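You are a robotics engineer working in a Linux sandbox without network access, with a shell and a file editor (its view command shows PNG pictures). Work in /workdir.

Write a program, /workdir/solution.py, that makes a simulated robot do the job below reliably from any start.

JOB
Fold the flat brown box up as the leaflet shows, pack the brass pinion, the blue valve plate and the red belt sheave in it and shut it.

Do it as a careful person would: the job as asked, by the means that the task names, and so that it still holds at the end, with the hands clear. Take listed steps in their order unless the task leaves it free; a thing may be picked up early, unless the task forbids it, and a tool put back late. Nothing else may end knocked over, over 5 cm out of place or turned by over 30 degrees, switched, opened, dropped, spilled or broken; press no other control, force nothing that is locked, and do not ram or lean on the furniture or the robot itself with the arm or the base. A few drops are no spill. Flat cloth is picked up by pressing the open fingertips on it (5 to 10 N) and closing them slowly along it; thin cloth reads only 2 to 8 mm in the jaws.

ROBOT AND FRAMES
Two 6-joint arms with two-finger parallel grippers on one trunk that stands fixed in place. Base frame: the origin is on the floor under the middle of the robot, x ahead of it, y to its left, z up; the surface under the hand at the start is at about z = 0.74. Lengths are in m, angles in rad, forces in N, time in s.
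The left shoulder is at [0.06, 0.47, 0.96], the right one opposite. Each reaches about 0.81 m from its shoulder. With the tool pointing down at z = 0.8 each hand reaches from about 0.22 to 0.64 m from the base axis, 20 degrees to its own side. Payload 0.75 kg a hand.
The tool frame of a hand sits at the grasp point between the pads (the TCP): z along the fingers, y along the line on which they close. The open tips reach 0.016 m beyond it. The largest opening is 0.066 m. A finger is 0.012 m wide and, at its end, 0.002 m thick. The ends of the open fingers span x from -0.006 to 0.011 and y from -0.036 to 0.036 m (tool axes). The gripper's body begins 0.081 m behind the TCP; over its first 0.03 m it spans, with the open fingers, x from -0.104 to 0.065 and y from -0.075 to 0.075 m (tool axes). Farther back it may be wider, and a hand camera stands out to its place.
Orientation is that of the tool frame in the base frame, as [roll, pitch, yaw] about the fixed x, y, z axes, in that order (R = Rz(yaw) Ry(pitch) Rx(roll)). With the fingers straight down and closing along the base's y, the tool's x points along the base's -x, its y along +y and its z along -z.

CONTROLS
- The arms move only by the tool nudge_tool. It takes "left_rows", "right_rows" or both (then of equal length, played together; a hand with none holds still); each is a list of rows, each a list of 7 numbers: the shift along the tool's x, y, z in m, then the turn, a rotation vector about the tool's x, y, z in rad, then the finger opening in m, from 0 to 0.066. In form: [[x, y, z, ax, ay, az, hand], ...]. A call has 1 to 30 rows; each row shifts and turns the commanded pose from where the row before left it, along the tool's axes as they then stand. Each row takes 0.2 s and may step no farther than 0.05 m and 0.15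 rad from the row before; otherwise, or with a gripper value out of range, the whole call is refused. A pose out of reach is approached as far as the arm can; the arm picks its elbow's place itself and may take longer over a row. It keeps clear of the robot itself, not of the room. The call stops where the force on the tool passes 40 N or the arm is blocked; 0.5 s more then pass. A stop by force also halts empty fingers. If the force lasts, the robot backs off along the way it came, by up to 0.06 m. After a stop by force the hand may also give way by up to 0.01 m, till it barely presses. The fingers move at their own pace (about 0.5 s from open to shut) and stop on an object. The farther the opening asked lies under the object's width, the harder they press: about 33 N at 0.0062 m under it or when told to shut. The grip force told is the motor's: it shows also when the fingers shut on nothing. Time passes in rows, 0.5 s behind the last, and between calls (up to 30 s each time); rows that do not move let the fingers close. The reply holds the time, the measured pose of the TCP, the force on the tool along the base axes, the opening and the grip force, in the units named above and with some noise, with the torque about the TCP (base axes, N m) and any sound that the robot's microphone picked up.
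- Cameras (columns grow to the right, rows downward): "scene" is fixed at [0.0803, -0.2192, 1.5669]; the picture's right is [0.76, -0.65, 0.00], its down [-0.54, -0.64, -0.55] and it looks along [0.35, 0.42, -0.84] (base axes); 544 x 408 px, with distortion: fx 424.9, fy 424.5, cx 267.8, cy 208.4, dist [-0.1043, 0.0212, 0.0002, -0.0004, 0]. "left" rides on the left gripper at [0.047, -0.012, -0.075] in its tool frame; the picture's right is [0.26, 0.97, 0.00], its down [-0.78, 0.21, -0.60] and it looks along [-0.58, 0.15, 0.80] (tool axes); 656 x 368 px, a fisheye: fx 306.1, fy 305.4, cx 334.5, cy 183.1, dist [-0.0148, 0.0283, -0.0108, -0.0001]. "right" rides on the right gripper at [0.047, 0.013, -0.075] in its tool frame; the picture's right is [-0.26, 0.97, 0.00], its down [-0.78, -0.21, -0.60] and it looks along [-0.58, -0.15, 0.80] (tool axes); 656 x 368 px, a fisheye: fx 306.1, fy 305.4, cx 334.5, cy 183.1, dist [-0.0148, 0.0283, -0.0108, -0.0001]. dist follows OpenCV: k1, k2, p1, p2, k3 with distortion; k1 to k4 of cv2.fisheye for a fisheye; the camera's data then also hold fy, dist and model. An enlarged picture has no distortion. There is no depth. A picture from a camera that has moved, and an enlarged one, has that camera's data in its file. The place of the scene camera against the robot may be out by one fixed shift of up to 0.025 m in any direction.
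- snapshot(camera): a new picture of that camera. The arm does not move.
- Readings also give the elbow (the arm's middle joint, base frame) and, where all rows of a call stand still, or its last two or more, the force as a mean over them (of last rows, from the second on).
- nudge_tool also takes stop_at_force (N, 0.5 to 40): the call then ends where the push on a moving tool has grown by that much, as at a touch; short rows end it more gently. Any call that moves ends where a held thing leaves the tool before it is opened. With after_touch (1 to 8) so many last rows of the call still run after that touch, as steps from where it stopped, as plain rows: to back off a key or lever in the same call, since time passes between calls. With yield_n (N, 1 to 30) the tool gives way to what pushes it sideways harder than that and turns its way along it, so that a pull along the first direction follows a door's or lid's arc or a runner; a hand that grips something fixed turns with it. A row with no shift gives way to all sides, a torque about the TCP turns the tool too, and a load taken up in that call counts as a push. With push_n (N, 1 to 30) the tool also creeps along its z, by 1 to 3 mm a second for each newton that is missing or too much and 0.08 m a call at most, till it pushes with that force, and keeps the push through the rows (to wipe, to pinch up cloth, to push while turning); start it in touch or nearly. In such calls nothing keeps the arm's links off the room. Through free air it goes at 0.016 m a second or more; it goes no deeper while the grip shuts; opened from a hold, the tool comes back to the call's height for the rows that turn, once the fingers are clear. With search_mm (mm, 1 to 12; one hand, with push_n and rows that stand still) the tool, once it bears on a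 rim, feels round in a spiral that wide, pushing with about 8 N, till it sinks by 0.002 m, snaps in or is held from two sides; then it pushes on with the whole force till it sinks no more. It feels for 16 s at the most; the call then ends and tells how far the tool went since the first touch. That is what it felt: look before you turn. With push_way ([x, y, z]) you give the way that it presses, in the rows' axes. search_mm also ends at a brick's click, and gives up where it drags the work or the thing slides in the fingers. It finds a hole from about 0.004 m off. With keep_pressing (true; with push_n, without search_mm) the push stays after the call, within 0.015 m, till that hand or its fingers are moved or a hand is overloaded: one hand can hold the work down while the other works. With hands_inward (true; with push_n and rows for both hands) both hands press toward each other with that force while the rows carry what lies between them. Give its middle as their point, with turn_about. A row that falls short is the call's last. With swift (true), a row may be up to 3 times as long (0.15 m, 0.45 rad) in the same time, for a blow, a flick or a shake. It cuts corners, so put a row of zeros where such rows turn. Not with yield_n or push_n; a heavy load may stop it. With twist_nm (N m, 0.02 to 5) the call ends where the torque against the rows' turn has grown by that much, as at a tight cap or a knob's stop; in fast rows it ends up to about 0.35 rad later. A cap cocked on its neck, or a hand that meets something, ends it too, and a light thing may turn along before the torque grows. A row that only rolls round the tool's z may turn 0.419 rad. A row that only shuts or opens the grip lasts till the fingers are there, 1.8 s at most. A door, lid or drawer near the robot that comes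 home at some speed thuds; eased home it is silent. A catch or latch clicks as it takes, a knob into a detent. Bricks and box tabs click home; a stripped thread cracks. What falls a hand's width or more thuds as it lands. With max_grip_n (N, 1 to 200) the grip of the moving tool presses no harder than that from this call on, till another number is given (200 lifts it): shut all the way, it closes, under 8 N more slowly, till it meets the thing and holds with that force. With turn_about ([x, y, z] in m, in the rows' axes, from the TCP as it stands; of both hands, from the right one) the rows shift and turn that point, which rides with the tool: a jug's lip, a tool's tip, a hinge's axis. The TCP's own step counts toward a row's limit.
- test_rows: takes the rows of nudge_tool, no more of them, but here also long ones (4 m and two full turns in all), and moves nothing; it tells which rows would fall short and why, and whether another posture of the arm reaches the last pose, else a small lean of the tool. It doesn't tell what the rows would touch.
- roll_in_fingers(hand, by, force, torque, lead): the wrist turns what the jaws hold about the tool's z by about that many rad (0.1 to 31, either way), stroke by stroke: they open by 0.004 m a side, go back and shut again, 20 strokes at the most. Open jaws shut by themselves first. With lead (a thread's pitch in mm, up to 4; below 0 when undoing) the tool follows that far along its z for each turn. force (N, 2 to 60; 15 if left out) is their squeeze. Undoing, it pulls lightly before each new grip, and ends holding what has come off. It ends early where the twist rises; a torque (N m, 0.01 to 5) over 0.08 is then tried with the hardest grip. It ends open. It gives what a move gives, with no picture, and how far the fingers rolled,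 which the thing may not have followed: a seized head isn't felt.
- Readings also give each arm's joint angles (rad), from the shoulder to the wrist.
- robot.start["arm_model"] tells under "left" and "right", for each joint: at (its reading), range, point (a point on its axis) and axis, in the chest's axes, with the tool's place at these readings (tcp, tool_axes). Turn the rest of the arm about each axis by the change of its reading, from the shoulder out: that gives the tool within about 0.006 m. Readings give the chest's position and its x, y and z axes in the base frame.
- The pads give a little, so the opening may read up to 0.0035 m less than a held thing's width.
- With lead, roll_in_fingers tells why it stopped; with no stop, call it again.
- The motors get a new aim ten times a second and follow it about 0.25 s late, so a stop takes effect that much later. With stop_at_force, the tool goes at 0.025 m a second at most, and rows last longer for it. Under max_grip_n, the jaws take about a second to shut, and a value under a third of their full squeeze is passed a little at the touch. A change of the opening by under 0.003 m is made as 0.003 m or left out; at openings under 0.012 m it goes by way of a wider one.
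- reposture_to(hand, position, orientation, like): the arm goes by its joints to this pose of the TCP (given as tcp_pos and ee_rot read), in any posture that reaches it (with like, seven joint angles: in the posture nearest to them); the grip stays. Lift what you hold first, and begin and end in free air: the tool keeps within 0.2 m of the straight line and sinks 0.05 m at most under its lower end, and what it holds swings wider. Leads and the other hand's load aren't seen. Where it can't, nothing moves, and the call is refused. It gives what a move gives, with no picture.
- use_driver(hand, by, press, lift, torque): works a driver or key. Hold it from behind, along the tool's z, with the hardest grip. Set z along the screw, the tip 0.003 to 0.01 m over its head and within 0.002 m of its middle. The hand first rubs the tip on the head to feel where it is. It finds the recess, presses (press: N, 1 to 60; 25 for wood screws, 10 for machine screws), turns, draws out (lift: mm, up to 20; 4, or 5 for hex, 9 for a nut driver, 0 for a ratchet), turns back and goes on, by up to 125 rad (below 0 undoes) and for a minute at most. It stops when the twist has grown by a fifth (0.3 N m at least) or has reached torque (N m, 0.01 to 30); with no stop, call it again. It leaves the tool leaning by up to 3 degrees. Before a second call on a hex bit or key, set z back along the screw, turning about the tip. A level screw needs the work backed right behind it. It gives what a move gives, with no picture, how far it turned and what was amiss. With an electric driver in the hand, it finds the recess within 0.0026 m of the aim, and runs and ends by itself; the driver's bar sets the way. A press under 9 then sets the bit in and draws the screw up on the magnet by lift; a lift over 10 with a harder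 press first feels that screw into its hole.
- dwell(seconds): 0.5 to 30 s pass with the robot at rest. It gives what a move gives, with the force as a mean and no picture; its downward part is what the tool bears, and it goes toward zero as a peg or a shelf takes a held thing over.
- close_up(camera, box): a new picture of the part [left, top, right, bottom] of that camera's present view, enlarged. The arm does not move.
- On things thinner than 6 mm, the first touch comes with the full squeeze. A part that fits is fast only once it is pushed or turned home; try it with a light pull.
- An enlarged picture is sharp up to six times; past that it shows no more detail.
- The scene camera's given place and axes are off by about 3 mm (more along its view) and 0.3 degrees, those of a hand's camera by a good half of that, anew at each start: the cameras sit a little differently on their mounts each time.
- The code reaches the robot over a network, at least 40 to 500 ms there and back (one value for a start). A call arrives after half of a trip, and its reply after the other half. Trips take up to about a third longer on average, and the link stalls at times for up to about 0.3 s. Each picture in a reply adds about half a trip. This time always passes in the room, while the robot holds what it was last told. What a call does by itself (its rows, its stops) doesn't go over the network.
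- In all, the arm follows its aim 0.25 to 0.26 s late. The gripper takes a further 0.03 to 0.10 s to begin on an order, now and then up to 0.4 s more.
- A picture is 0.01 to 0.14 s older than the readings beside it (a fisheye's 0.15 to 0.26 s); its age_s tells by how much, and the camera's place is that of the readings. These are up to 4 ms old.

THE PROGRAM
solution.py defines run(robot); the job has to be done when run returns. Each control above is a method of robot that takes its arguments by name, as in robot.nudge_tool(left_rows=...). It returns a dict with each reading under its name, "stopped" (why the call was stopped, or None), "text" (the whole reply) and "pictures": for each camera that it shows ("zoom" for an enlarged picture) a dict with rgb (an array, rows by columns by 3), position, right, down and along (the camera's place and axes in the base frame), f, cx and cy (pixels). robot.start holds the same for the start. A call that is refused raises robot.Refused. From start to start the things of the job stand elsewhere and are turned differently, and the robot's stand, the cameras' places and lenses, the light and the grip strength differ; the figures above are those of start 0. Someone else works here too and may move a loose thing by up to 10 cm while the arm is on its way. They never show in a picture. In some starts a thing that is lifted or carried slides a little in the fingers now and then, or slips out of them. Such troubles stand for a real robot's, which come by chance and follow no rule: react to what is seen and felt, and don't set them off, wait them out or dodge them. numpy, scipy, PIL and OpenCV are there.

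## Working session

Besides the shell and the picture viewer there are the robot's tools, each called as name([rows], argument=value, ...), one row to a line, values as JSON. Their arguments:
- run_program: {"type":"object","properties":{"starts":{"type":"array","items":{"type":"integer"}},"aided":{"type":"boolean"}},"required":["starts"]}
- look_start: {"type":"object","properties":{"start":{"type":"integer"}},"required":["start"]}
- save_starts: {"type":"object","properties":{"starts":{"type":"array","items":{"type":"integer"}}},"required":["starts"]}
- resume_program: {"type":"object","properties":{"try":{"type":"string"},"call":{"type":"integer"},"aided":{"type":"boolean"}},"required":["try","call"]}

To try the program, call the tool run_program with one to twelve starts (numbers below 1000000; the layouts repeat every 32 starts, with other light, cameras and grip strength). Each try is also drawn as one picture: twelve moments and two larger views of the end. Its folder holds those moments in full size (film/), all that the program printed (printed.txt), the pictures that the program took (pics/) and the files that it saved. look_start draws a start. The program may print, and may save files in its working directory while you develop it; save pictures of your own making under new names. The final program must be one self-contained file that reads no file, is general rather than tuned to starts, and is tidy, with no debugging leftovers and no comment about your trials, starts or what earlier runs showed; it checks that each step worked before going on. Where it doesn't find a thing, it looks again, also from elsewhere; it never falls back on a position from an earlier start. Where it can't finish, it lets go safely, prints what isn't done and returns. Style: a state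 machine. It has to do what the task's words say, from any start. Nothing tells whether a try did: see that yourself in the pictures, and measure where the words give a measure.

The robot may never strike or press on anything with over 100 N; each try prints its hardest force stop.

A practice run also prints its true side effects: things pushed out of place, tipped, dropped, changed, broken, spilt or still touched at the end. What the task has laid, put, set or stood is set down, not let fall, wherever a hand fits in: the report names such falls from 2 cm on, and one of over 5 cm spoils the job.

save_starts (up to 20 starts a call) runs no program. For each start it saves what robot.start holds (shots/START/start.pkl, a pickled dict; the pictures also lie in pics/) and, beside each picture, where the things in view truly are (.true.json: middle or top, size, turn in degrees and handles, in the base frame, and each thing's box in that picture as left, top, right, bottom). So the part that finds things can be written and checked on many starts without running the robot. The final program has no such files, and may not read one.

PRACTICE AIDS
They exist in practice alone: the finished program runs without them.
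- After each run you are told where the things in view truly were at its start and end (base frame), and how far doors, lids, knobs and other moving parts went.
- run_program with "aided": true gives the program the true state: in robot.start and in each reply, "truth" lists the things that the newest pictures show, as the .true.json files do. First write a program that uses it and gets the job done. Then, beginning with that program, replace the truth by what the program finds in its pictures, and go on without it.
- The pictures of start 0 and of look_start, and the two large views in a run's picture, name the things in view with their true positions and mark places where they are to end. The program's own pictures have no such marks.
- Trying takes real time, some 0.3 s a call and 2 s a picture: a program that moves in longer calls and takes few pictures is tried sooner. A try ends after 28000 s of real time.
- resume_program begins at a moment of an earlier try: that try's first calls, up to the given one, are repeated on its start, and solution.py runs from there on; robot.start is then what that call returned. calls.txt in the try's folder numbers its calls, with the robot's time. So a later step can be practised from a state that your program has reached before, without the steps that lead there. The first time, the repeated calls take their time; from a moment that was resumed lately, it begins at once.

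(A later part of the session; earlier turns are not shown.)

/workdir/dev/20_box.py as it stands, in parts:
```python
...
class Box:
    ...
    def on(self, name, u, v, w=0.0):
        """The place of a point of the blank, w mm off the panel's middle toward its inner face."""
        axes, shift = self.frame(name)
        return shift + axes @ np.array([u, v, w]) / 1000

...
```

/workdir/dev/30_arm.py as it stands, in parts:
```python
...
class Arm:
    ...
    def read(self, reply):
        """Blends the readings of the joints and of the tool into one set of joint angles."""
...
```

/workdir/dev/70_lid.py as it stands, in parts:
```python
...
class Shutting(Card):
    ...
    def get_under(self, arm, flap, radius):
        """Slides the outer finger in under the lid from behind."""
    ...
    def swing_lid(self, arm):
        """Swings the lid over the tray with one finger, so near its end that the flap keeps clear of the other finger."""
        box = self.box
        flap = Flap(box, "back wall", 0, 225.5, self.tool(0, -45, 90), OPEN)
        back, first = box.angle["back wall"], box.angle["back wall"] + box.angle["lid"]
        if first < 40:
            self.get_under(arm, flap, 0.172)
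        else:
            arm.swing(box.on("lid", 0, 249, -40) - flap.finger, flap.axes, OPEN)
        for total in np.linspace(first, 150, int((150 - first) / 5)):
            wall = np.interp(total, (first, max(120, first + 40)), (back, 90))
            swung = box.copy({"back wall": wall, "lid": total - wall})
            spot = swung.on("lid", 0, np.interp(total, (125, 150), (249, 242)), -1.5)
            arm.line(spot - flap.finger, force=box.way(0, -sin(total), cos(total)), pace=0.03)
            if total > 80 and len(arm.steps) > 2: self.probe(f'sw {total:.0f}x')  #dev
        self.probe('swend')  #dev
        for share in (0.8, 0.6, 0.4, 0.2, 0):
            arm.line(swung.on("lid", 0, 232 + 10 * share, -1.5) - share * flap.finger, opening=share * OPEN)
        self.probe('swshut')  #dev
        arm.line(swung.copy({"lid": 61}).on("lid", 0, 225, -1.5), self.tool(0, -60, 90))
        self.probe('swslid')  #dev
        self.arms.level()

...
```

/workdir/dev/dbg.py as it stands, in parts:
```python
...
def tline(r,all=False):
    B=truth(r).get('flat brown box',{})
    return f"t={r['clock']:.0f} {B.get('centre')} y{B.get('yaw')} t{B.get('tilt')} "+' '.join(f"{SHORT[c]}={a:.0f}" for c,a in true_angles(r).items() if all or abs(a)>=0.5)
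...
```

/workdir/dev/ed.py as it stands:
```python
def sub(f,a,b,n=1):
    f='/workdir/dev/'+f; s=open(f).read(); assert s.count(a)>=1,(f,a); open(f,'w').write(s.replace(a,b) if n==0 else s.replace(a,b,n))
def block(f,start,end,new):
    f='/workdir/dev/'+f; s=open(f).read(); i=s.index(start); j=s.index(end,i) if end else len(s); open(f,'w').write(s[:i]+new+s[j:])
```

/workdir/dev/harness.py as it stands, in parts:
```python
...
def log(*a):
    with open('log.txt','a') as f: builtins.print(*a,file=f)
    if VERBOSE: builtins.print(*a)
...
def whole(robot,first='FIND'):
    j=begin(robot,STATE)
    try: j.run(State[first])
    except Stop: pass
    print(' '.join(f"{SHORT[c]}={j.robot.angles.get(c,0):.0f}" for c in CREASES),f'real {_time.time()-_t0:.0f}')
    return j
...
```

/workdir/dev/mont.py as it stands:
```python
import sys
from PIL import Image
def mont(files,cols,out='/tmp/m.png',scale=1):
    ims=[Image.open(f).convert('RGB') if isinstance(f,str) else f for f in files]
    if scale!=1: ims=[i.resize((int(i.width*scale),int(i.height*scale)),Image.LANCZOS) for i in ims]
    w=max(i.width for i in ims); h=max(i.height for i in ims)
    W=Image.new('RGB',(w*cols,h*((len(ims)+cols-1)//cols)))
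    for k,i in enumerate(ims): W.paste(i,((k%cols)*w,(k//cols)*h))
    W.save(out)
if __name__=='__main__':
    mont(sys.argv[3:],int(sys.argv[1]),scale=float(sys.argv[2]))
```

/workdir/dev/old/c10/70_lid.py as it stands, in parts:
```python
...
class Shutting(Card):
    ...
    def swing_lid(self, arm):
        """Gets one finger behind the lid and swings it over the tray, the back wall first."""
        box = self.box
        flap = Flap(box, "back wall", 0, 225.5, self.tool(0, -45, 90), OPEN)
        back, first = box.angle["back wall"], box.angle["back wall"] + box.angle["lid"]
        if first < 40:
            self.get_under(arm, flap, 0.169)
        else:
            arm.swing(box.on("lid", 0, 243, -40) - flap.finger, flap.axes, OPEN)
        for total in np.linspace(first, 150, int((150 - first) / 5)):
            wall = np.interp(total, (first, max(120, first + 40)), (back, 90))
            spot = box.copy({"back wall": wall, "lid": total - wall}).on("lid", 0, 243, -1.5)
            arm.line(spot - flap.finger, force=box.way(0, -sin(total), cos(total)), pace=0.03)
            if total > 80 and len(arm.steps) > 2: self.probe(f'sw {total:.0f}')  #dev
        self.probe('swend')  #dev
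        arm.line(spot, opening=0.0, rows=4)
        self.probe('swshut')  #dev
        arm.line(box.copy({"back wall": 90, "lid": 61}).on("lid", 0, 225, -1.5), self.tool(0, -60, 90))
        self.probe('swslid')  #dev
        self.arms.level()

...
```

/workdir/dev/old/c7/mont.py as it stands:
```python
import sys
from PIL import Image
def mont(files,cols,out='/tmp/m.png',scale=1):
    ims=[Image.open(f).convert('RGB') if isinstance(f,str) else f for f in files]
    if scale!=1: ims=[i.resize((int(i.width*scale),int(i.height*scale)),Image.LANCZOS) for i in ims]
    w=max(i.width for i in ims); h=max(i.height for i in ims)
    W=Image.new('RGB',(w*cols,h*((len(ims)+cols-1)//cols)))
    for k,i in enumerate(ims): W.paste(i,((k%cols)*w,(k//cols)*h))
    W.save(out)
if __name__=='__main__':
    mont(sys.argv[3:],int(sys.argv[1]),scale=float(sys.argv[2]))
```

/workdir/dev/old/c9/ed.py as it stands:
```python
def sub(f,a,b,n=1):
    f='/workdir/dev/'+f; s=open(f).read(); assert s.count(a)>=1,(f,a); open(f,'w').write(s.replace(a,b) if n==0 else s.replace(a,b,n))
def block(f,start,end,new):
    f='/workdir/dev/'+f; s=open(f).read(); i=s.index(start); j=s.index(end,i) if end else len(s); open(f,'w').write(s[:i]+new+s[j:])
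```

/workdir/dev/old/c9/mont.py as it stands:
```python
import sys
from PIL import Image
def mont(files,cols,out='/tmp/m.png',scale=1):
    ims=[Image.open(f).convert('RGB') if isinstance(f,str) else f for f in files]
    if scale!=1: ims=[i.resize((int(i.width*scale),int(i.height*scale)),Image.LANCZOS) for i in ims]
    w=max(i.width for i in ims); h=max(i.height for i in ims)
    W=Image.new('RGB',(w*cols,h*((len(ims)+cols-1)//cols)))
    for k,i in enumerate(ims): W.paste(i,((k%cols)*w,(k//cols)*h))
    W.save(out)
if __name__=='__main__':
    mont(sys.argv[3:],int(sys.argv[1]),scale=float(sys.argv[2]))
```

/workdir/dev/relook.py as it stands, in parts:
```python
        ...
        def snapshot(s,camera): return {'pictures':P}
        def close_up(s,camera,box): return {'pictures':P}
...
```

resume_program(try="085_start4", call=252, aided=true)

```text
start 4: the program ran to its end; ended at 585 s after 48 calls; force stops 0; side effects: none; picture: runs/089_start4/film.png
truly, at the start (base frame, m): flat brown box middle [0.392, 0.004, 0.741], turned -28.0 degrees; brass pinion middle [0.326, -0.302, 0.749], turned 19.0 degrees; flat brown box inside top [0.393, 0.006, 0.743], turned -28.0 degrees; blue valve plate middle [0.509, -0.22, 0.749], turned -106.0 degrees; red belt sheave middle [0.584, -0.29, 0.749], turned -176.0 degrees; flat brown box left side middle [0.292, 0.059, 0.741], turned to 0.0 degrees (shut 90.0, open 0.0); flat brown box front wall middle [0.345, -0.083, 0.741], turned to -0.0 degrees (shut 90.0, open 0.0); flat brown box wall top middle [0.333, -0.106, 0.741], turned to -0.0 degrees (shut 90.0, open 0.0); flat brown box left front ear middle [0.244, -0.031, 0.741], turned to -0.0 degrees (shut 90.0, open 0.0);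 flat brown box back wall middle [0.44, 0.091, 0.741], turned to -0.0 degrees (shut 90.0, open 0.0); flat brown box inner wall middle [0.321, -0.128, 0.741], turned to 0.0 degrees (shut 90.0, open 0.0); flat brown box left back ear middle [0.339, 0.145, 0.741], turned to 0.0 degrees (shut 90.0, open 0.0); flat brown box right side middle [0.493, -0.05, 0.741], turned to 0.0 degrees (shut 90.0, open 0.0); flat brown box right front ear middle [0.444, -0.14, 0.741], turned to -0.0 degrees (shut 90.0, open 0.0); flat brown box right back ear middle [0.54, 0.037, 0.741], turned to 0.0 degrees (shut 90.0, open 0.0); flat brown box lid middle [0.485, 0.174, 0.741], turned to 0.0 degrees (shut 90.0, open 0.0)
truly, at the end (base frame, m): flat brown box wall top middle [0.386, -0.084, 0.787], turned to 85.4 degrees (shut 90.0, open 0.0); flat brown box front wall middle [0.386, -0.087, 0.764], turned to 89.4 degrees (shut 90.0, open 0.0); flat brown box inner wall middle [0.386, -0.08, 0.765], turned to 93.6 degrees (shut 90.0, open 0.0); flat brown box lid flap middle [0.386, -0.076, 0.768], turned to 86.6 degrees (shut 90.0, open 0.0); flat brown box lid middle [0.386, -0.003, 0.786], turned to 92.8 degrees (shut 90.0, open 0.0); flat brown box left lid wing middle [0.301, -0.006, 0.769], turned to 94.6 degrees (shut 90.0, open 0.0); flat brown box left side middle [0.294, -0.01, 0.764], turned to 89.1 degrees (shut 90.0, open 0.0); flat brown box right side middle [0.477, -0.01, 0.764], turned to 91.6 degrees (shut 90.0, open 0.0); flat brown box back wall middle [0.386, 0.067, 0.764], turned to 87.2 degrees (shut 90.0, open 0.0); flat brown box left back ear middle [0.32, 0.063, 0.764], turned to 89.4 degrees (shut 90.0, open 0.0)
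truly, parts that move: flat brown box left side turns from 90 (shut) to 0 (open) degrees: 0 at the start, 0 to 89.1 on the way, 89.1 at the end; flat brown box front wall turns from 90 (shut) to 0 (open) degrees: -0 at the start, -0 to 90.5 on the way, 89.4 at the end; flat brown box wall top turns from 90 (shut) to 0 (open) degrees: -0 at the start, -0 to 85.5 on the way, 85.4 at the end; flat brown box left front ear turns from 90 (shut) to 0 (open) degrees: -0 at the start, -0 to 89.6 on the way, 89.6 at the end; flat brown box back wall turns from 90 (shut) to 0 (open) degrees: -0 at the start, -0 to 90.6 on the way, 87.2 at the end; flat brown box inner wall turns from 90 (shut) to 0 (open) degrees: 0 at the start, 0 to 96.6 on the way, 93.6 at the end; flat brown box left back ear turns from 90 (shut) to 0 (open) degrees: 0 at the start, 0 to 89.4 on the way, 89.4 at the end; flat brown box right side turns from 90 (shut) to 0 (open) degrees: 0 at the start, 0 to 91.6 on the way, 91.6 at the end
The box is folded, packed and shut.
fS=92 nS=89 fFE=90 nFE=90 fBE=90 nBE=89 FW=89 WT=85 IW=94 BW=87 L=93 fW=93 nW=95 FL=87 real 268
```

```bash
cd /workdir; dev/out 089_start4 . 200; ls runs/089_start4; python3 dev/mont.py 3 0.6 runs/089_start4/z_*left.png
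```

```text
## call 252 SHUT real 1
look 256 [428, 514, 63] m0.03 t=521 d[ 5 -4]-0 @[0.422, -0.1]1 BW=3/3 L=4/4
   wall fS=92 nS=89 nFE=90 fBE=90 nBE=88 FW=90 WT=84 IW=97 BW=3 L=4 FL=55 @=[0.422, -0.099]1 | r [0 -72 29] e[0 1 -1] F[0 1 3] g9.1
look 261 [436, 380, 102] m0.05 t=534 d[ 6 -5]-0 @[0.386, -0.009]0
look 265 [477, 408, 150] m0.03 t=541 d[ 6 -4]-0 @[0.386, -0.009]0 WT=84/81
   sw 81x IW=94 L=18 fW=94 nW=95 @=[0.386, -0.009]0 | l [1 97 186] e[1 1 -4] F[-5 5 0] g65.7
   sw 97x BW=76 L=20 | l [1 53 190] e[1 1 -5] F[-6 7 1] g65.7 | r [-2 -67 49] e[-2 4 2] F[2 2 18] g0.0
   sw 113x BW=90 | l [2  9 182] e[2 1 -5] F[-6 7 0] g65.7
   sw 129x L=39 | l [3 -22 163] e[3 3 -6] F[-6 9 1] g65.7
   sw 145x L=55 | l [2 -44 137] e[2 2 -4] F[-6 7 3] g65.7
   swend L=61 | l [2 -50 127] e[2 1 -5] F[-5 7 3] g65.7
look 294 [289, 27, 184] m0.02 t=566 d[ 5 -4]-0 @[0.386, -0.009]0 IW=94/92 BW=90/89 L=63/62
   swung WT=86 L=63 | l [0 -15 93] e[-1 -1 -5] F[0 -1 4] g0.0 | r [ 0 -125 142] e[-1 -1 0] F[-6 -5 0] g36.1
look 300 [205, 584, 421] m0.01 t=585 d[ 7 -4]-1 @[0.386, -0.01]0 BW=87/87 L=93/90 FL=87/85(4)
   shut [    0.  -423. -1958. -3570. -5290. -6942.]
!! The box is folded, packed and shut.
!! fS=92 nS=89 fFE=90 nFE=90 fBE=90 nBE=89 FW=89 WT=85 IW=94 BW=87 L=93 fW=93 nW=95 FL=87 real 268
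calls.txt
d_256.jpg
d_261.jpg
d_265.jpg
d_294.jpg
d_300.jpg
film
film.png
log.txt
pics
printed.txt
solution.py
state_252_SHUT.pkl
z_268_left.png
z_268_sw_81x.png
z_269_right.png
z_272_left.png
z_272_sw_97x.png
z_273_right.png
z_276_left.png
z_276_sw_113x.png
z_277_right.png
z_280_left.png
z_280_sw_129x.png
z_281_right.png
z_284_left.png
z_284_sw_145x.png
z_285_right.png
z_288_left.png
z_288_swend.png
z_289_right.png
```

```bash
cd /workdir; python3 dev/mont.py 3 0.6 runs/089_start4/z_*left.png; cp /tmp/m.png /tmp/m1.png; python3 - <<'E'
import cv2,numpy as np
a=cv2.imread('/tmp/m1.png'); b=cv2.imread('/workdir/runs/089_start4/d_294.jpg'); b=cv2.resize(b,(a.shape[1],int(b.shape[0]*a.shape[1]/b.shape[1])),interpolation=cv2.INTER_AREA)
cv2.imwrite('/tmp/m.png',np.vstack([a,b]))
E
```

```text
(no output)
```

View /tmp/m.png

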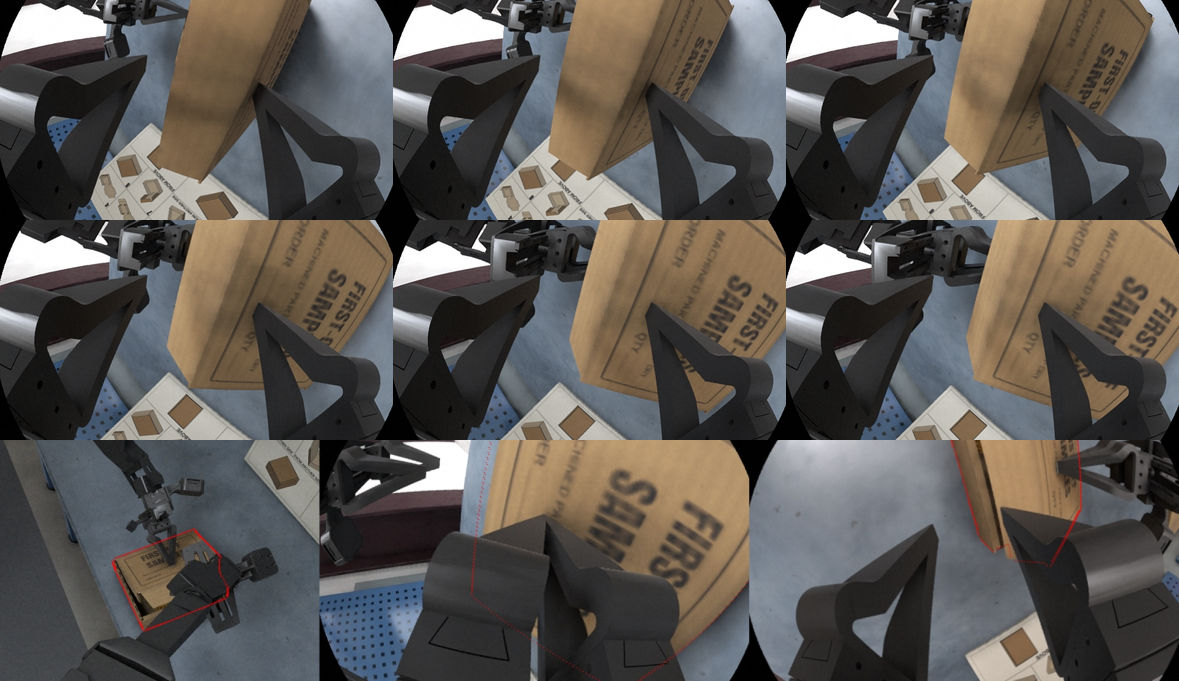

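```bash
cd /workdir; dev/mk <<'E'
def run(robot):
    for cam in ('left','right'):
        r=robot.snapshot(camera=cam); cv2.imwrite(f'z_{cam}.png',np.asarray(r['pictures'][cam]['rgb'])[...,::-1]); log(tline(r))
    r=robot.close_up(camera='scene',box=[140,60,420,270]); cv2.imwrite('z_scene.png',np.asarray(r['pictures']['zoom']['rgb'])[...,::-1]); log(tline(r))
    log(robot.start['text'])
E
```

```text
(no output)
```

resume_program(try="085_start4", call=267, aided=true)

```text
start 4: the program crashed; ended at 557 s after 1 calls; force stops 0; side effects: sb box flap is still touched; sb box roll is still touched; picture: runs/090_start4/film.png
truly, at the start (base frame, m): flat brown box middle [0.392, 0.004, 0.741], turned -28.0 degrees; brass pinion middle [0.326, -0.302, 0.749], turned 19.0 degrees; flat brown box inside top [0.393, 0.006, 0.743], turned -28.0 degrees; blue valve plate middle [0.509, -0.22, 0.749], turned -106.0 degrees; red belt sheave middle [0.584, -0.29, 0.749], turned -176.0 degrees; flat brown box left side middle [0.292, 0.059, 0.741], turned to 0.0 degrees (shut 90.0, open 0.0); flat brown box front wall middle [0.345, -0.083, 0.741], turned to -0.0 degrees (shut 90.0, open 0.0); flat brown box wall top middle [0.333, -0.106, 0.741], turned to -0.0 degrees (shut 90.0, open 0.0); flat brown box left front ear middle [0.244, -0.031, 0.741], turned to -0.0 degrees (shut 90.0, open 0.0); flat brown box back wall middle [0.44, 0.091, 0.741], turned to -0.0 degrees (shut 90.0, open 0.0); flat brown box inner wall middle [0.321, -0.128, 0.741], turned to 0.0 degrees (shut 90.0, open 0.0); flat brown box left back ear middle [0.339, 0.145, 0.741], turned to 0.0 degrees (shut 90.0, open 0.0); flat brown box right side middle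 [0.493, -0.05, 0.741], turned to 0.0 degrees (shut 90.0, open 0.0); flat brown box right front ear middle [0.444, -0.14, 0.741], turned to -0.0 degrees (shut 90.0, open 0.0); flat brown box right back ear middle [0.54, 0.037, 0.741], turned to 0.0 degrees (shut 90.0, open 0.0); flat brown box lid middle [0.485, 0.174, 0.741], turned to 0.0 degrees (shut 90.0, open 0.0)
truly, at the end (base frame, m): flat brown box middle [0.388, -0.01, 0.741], turned 0.0 degrees; brass pinion middle [0.354, -0.039, 0.752], turned 78.0 degrees; flat brown box inside top [0.388, -0.009, 0.743], turned 0.0 degrees; blue valve plate middle [0.422, -0.013, 0.752], turned -91.0 degrees; red belt sheave middle [0.355, 0.019, 0.752], turned -104.0 degrees; flat brown box wall top middle [0.388, -0.084, 0.787], turned to 84.9 degrees (shut 90.0, open 0.0); flat brown box lid flap middle [0.388, -0.066, 0.854], turned to 55.5 degrees (shut 90.0, open 0.0); flat brown box front wall middle [0.388, -0.087, 0.764], turned to 89.3 degrees (shut 90.0, open 0.0); flat brown box inner wall middle [0.388, -0.08, 0.765], turned to 94.2 degrees (shut 90.0, open 0.0); flat brown box lid middle [0.388, 0.011, 0.824], turned to 65.6 degrees (shut 90.0, open 0.0); flat brown box left lid wing middle [0.302, 0.0, 0.811], turned to 95.3 degrees (shut 90.0, open 0.0); flat brown box right lid wing middle [0.474, 0.0, 0.811], turned to 93.7 degrees (shut 90.0, open 0.0); flat brown box right side middle [0.479, -0.01, 0.764], turned to 91.6 degrees (shut 90.0, open 0.0); flat brown box left side middle [0.296, -0.01, 0.764], turned to 89.0 degrees (shut 90.0, open 0.0); flat brown box back wall middle [0.388, 0.069, 0.764], turned to 82.5 degrees (shut 90.0, open 0.0); flat brown box left back ear middle [0.321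, 0.063, 0.764], turned to 88.9 degrees (shut 90.0, open 0.0)
truly, parts that move: flat brown box left side turns from 90 (shut) to 0 (open) degrees: 0 at the start, 0 to 89 on the way, 89 at the end; flat brown box front wall turns from 90 (shut) to 0 (open) degrees: -0 at the start, -0 to 89.5 on the way, 89.3 at the end; flat brown box wall top turns from 90 (shut) to 0 (open) degrees: -0 at the start, -0 to 84.9 on the way, 84.9 at the end; flat brown box left front ear turns from 90 (shut) to 0 (open) degrees: -0 at the start, -0 to 89.6 on the way, 89.6 at the end; flat brown box back wall turns from 90 (shut) to 0 (open) degrees: -0 at the start, -0 to 82.5 on the way, 82.5 at the end; flat brown box inner wall turns from 90 (shut) to 0 (open) degrees: 0 at the start, 0 to 96.4 on the way, 94.2 at the end; flat brown box left back ear turns from 90 (shut) to 0 (open) degrees: 0 at the start, 0 to 88.9 on the way, 88.9 at the end; flat brown box right side turns from 90 (shut) to 0 (open) degrees: 0 at the start, 0 to 91.6 on the way, 91.6 at the end
Traceback (most recent call last):
  File "solution.py", line 1912, in run
    r=robot.snapshot(camera=cam); cv2.imwrite(f'z_{cam}.png',np.asarray(r['pictures'][cam]['rgb'])[...,::-1]); log(tline(r))
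                                                                                                                   ~~~~~^^^
  File "solution.py", line 1804, in tline
    return f"t={r['clock']:.0f} {B.get('centre')} y{B.get('yaw')} t{B.get('tilt')} "+' '.join(f"{SHORT[c]}={a:.0f}" for c,a in true_angles(r).items() if all or abs(a)>=0.5)
                ~^^^^^^^^^
KeyError: 'clock'
```

```bash
cd /workdir; ls runs/090_start4 runs/090_start4/film runs/090_start4/pics; python3 dev/mont.py 2 0.9 runs/090_start4/z_left.png $(ls runs/090_start4/film/* | tail -1)
```

```text
runs/090_start4:
calls.txt
film
film.png
pics
printed.txt
solution.py
z_left.png

runs/090_start4/film:
00_515s.png
01_515s.png
02_515s.png
03_550s.png
04_550s.png
05_550s.png
06_550s.png
07_550s.png
08_550s.png
09_557s.png
10_557s.png
11_557s.png

runs/090_start4/pics:
310_left.json
310_left.png
```

View /tmp/m.png

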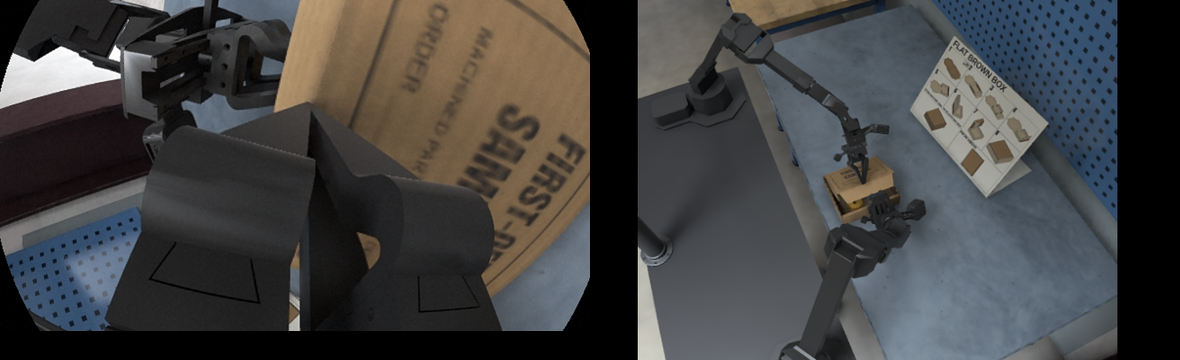

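```bash
cd /workdir; python3 - <<'E'
exec(open('dev/ed.py').read())
sub('70_lid.py','np.interp(total, (125, 150), (249, 242))','np.interp(total, (115, 145), (245, 233))')
sub('70_lid.py','self.get_under(arm, flap, 0.172)','self.get_under(arm, flap, 0.169)')
sub('70_lid.py','box.on("lid", 0, 249, -40)','box.on("lid", 0, 245, -40)')
sub('70_lid.py','232 + 10 * share','226 + 7 * share')
sub('70_lid.py','"""Swings the lid over the tray with one finger, so near its end that the flap keeps clear of the other finger."""','"""Swings the lid over the tray with one finger, which must not get into the notch of the flap\'s crease."""')
E
dev/mk <<'E'
PROBE=['in']
def run(robot): whole(robot)
E
```

```text
(no output)
```

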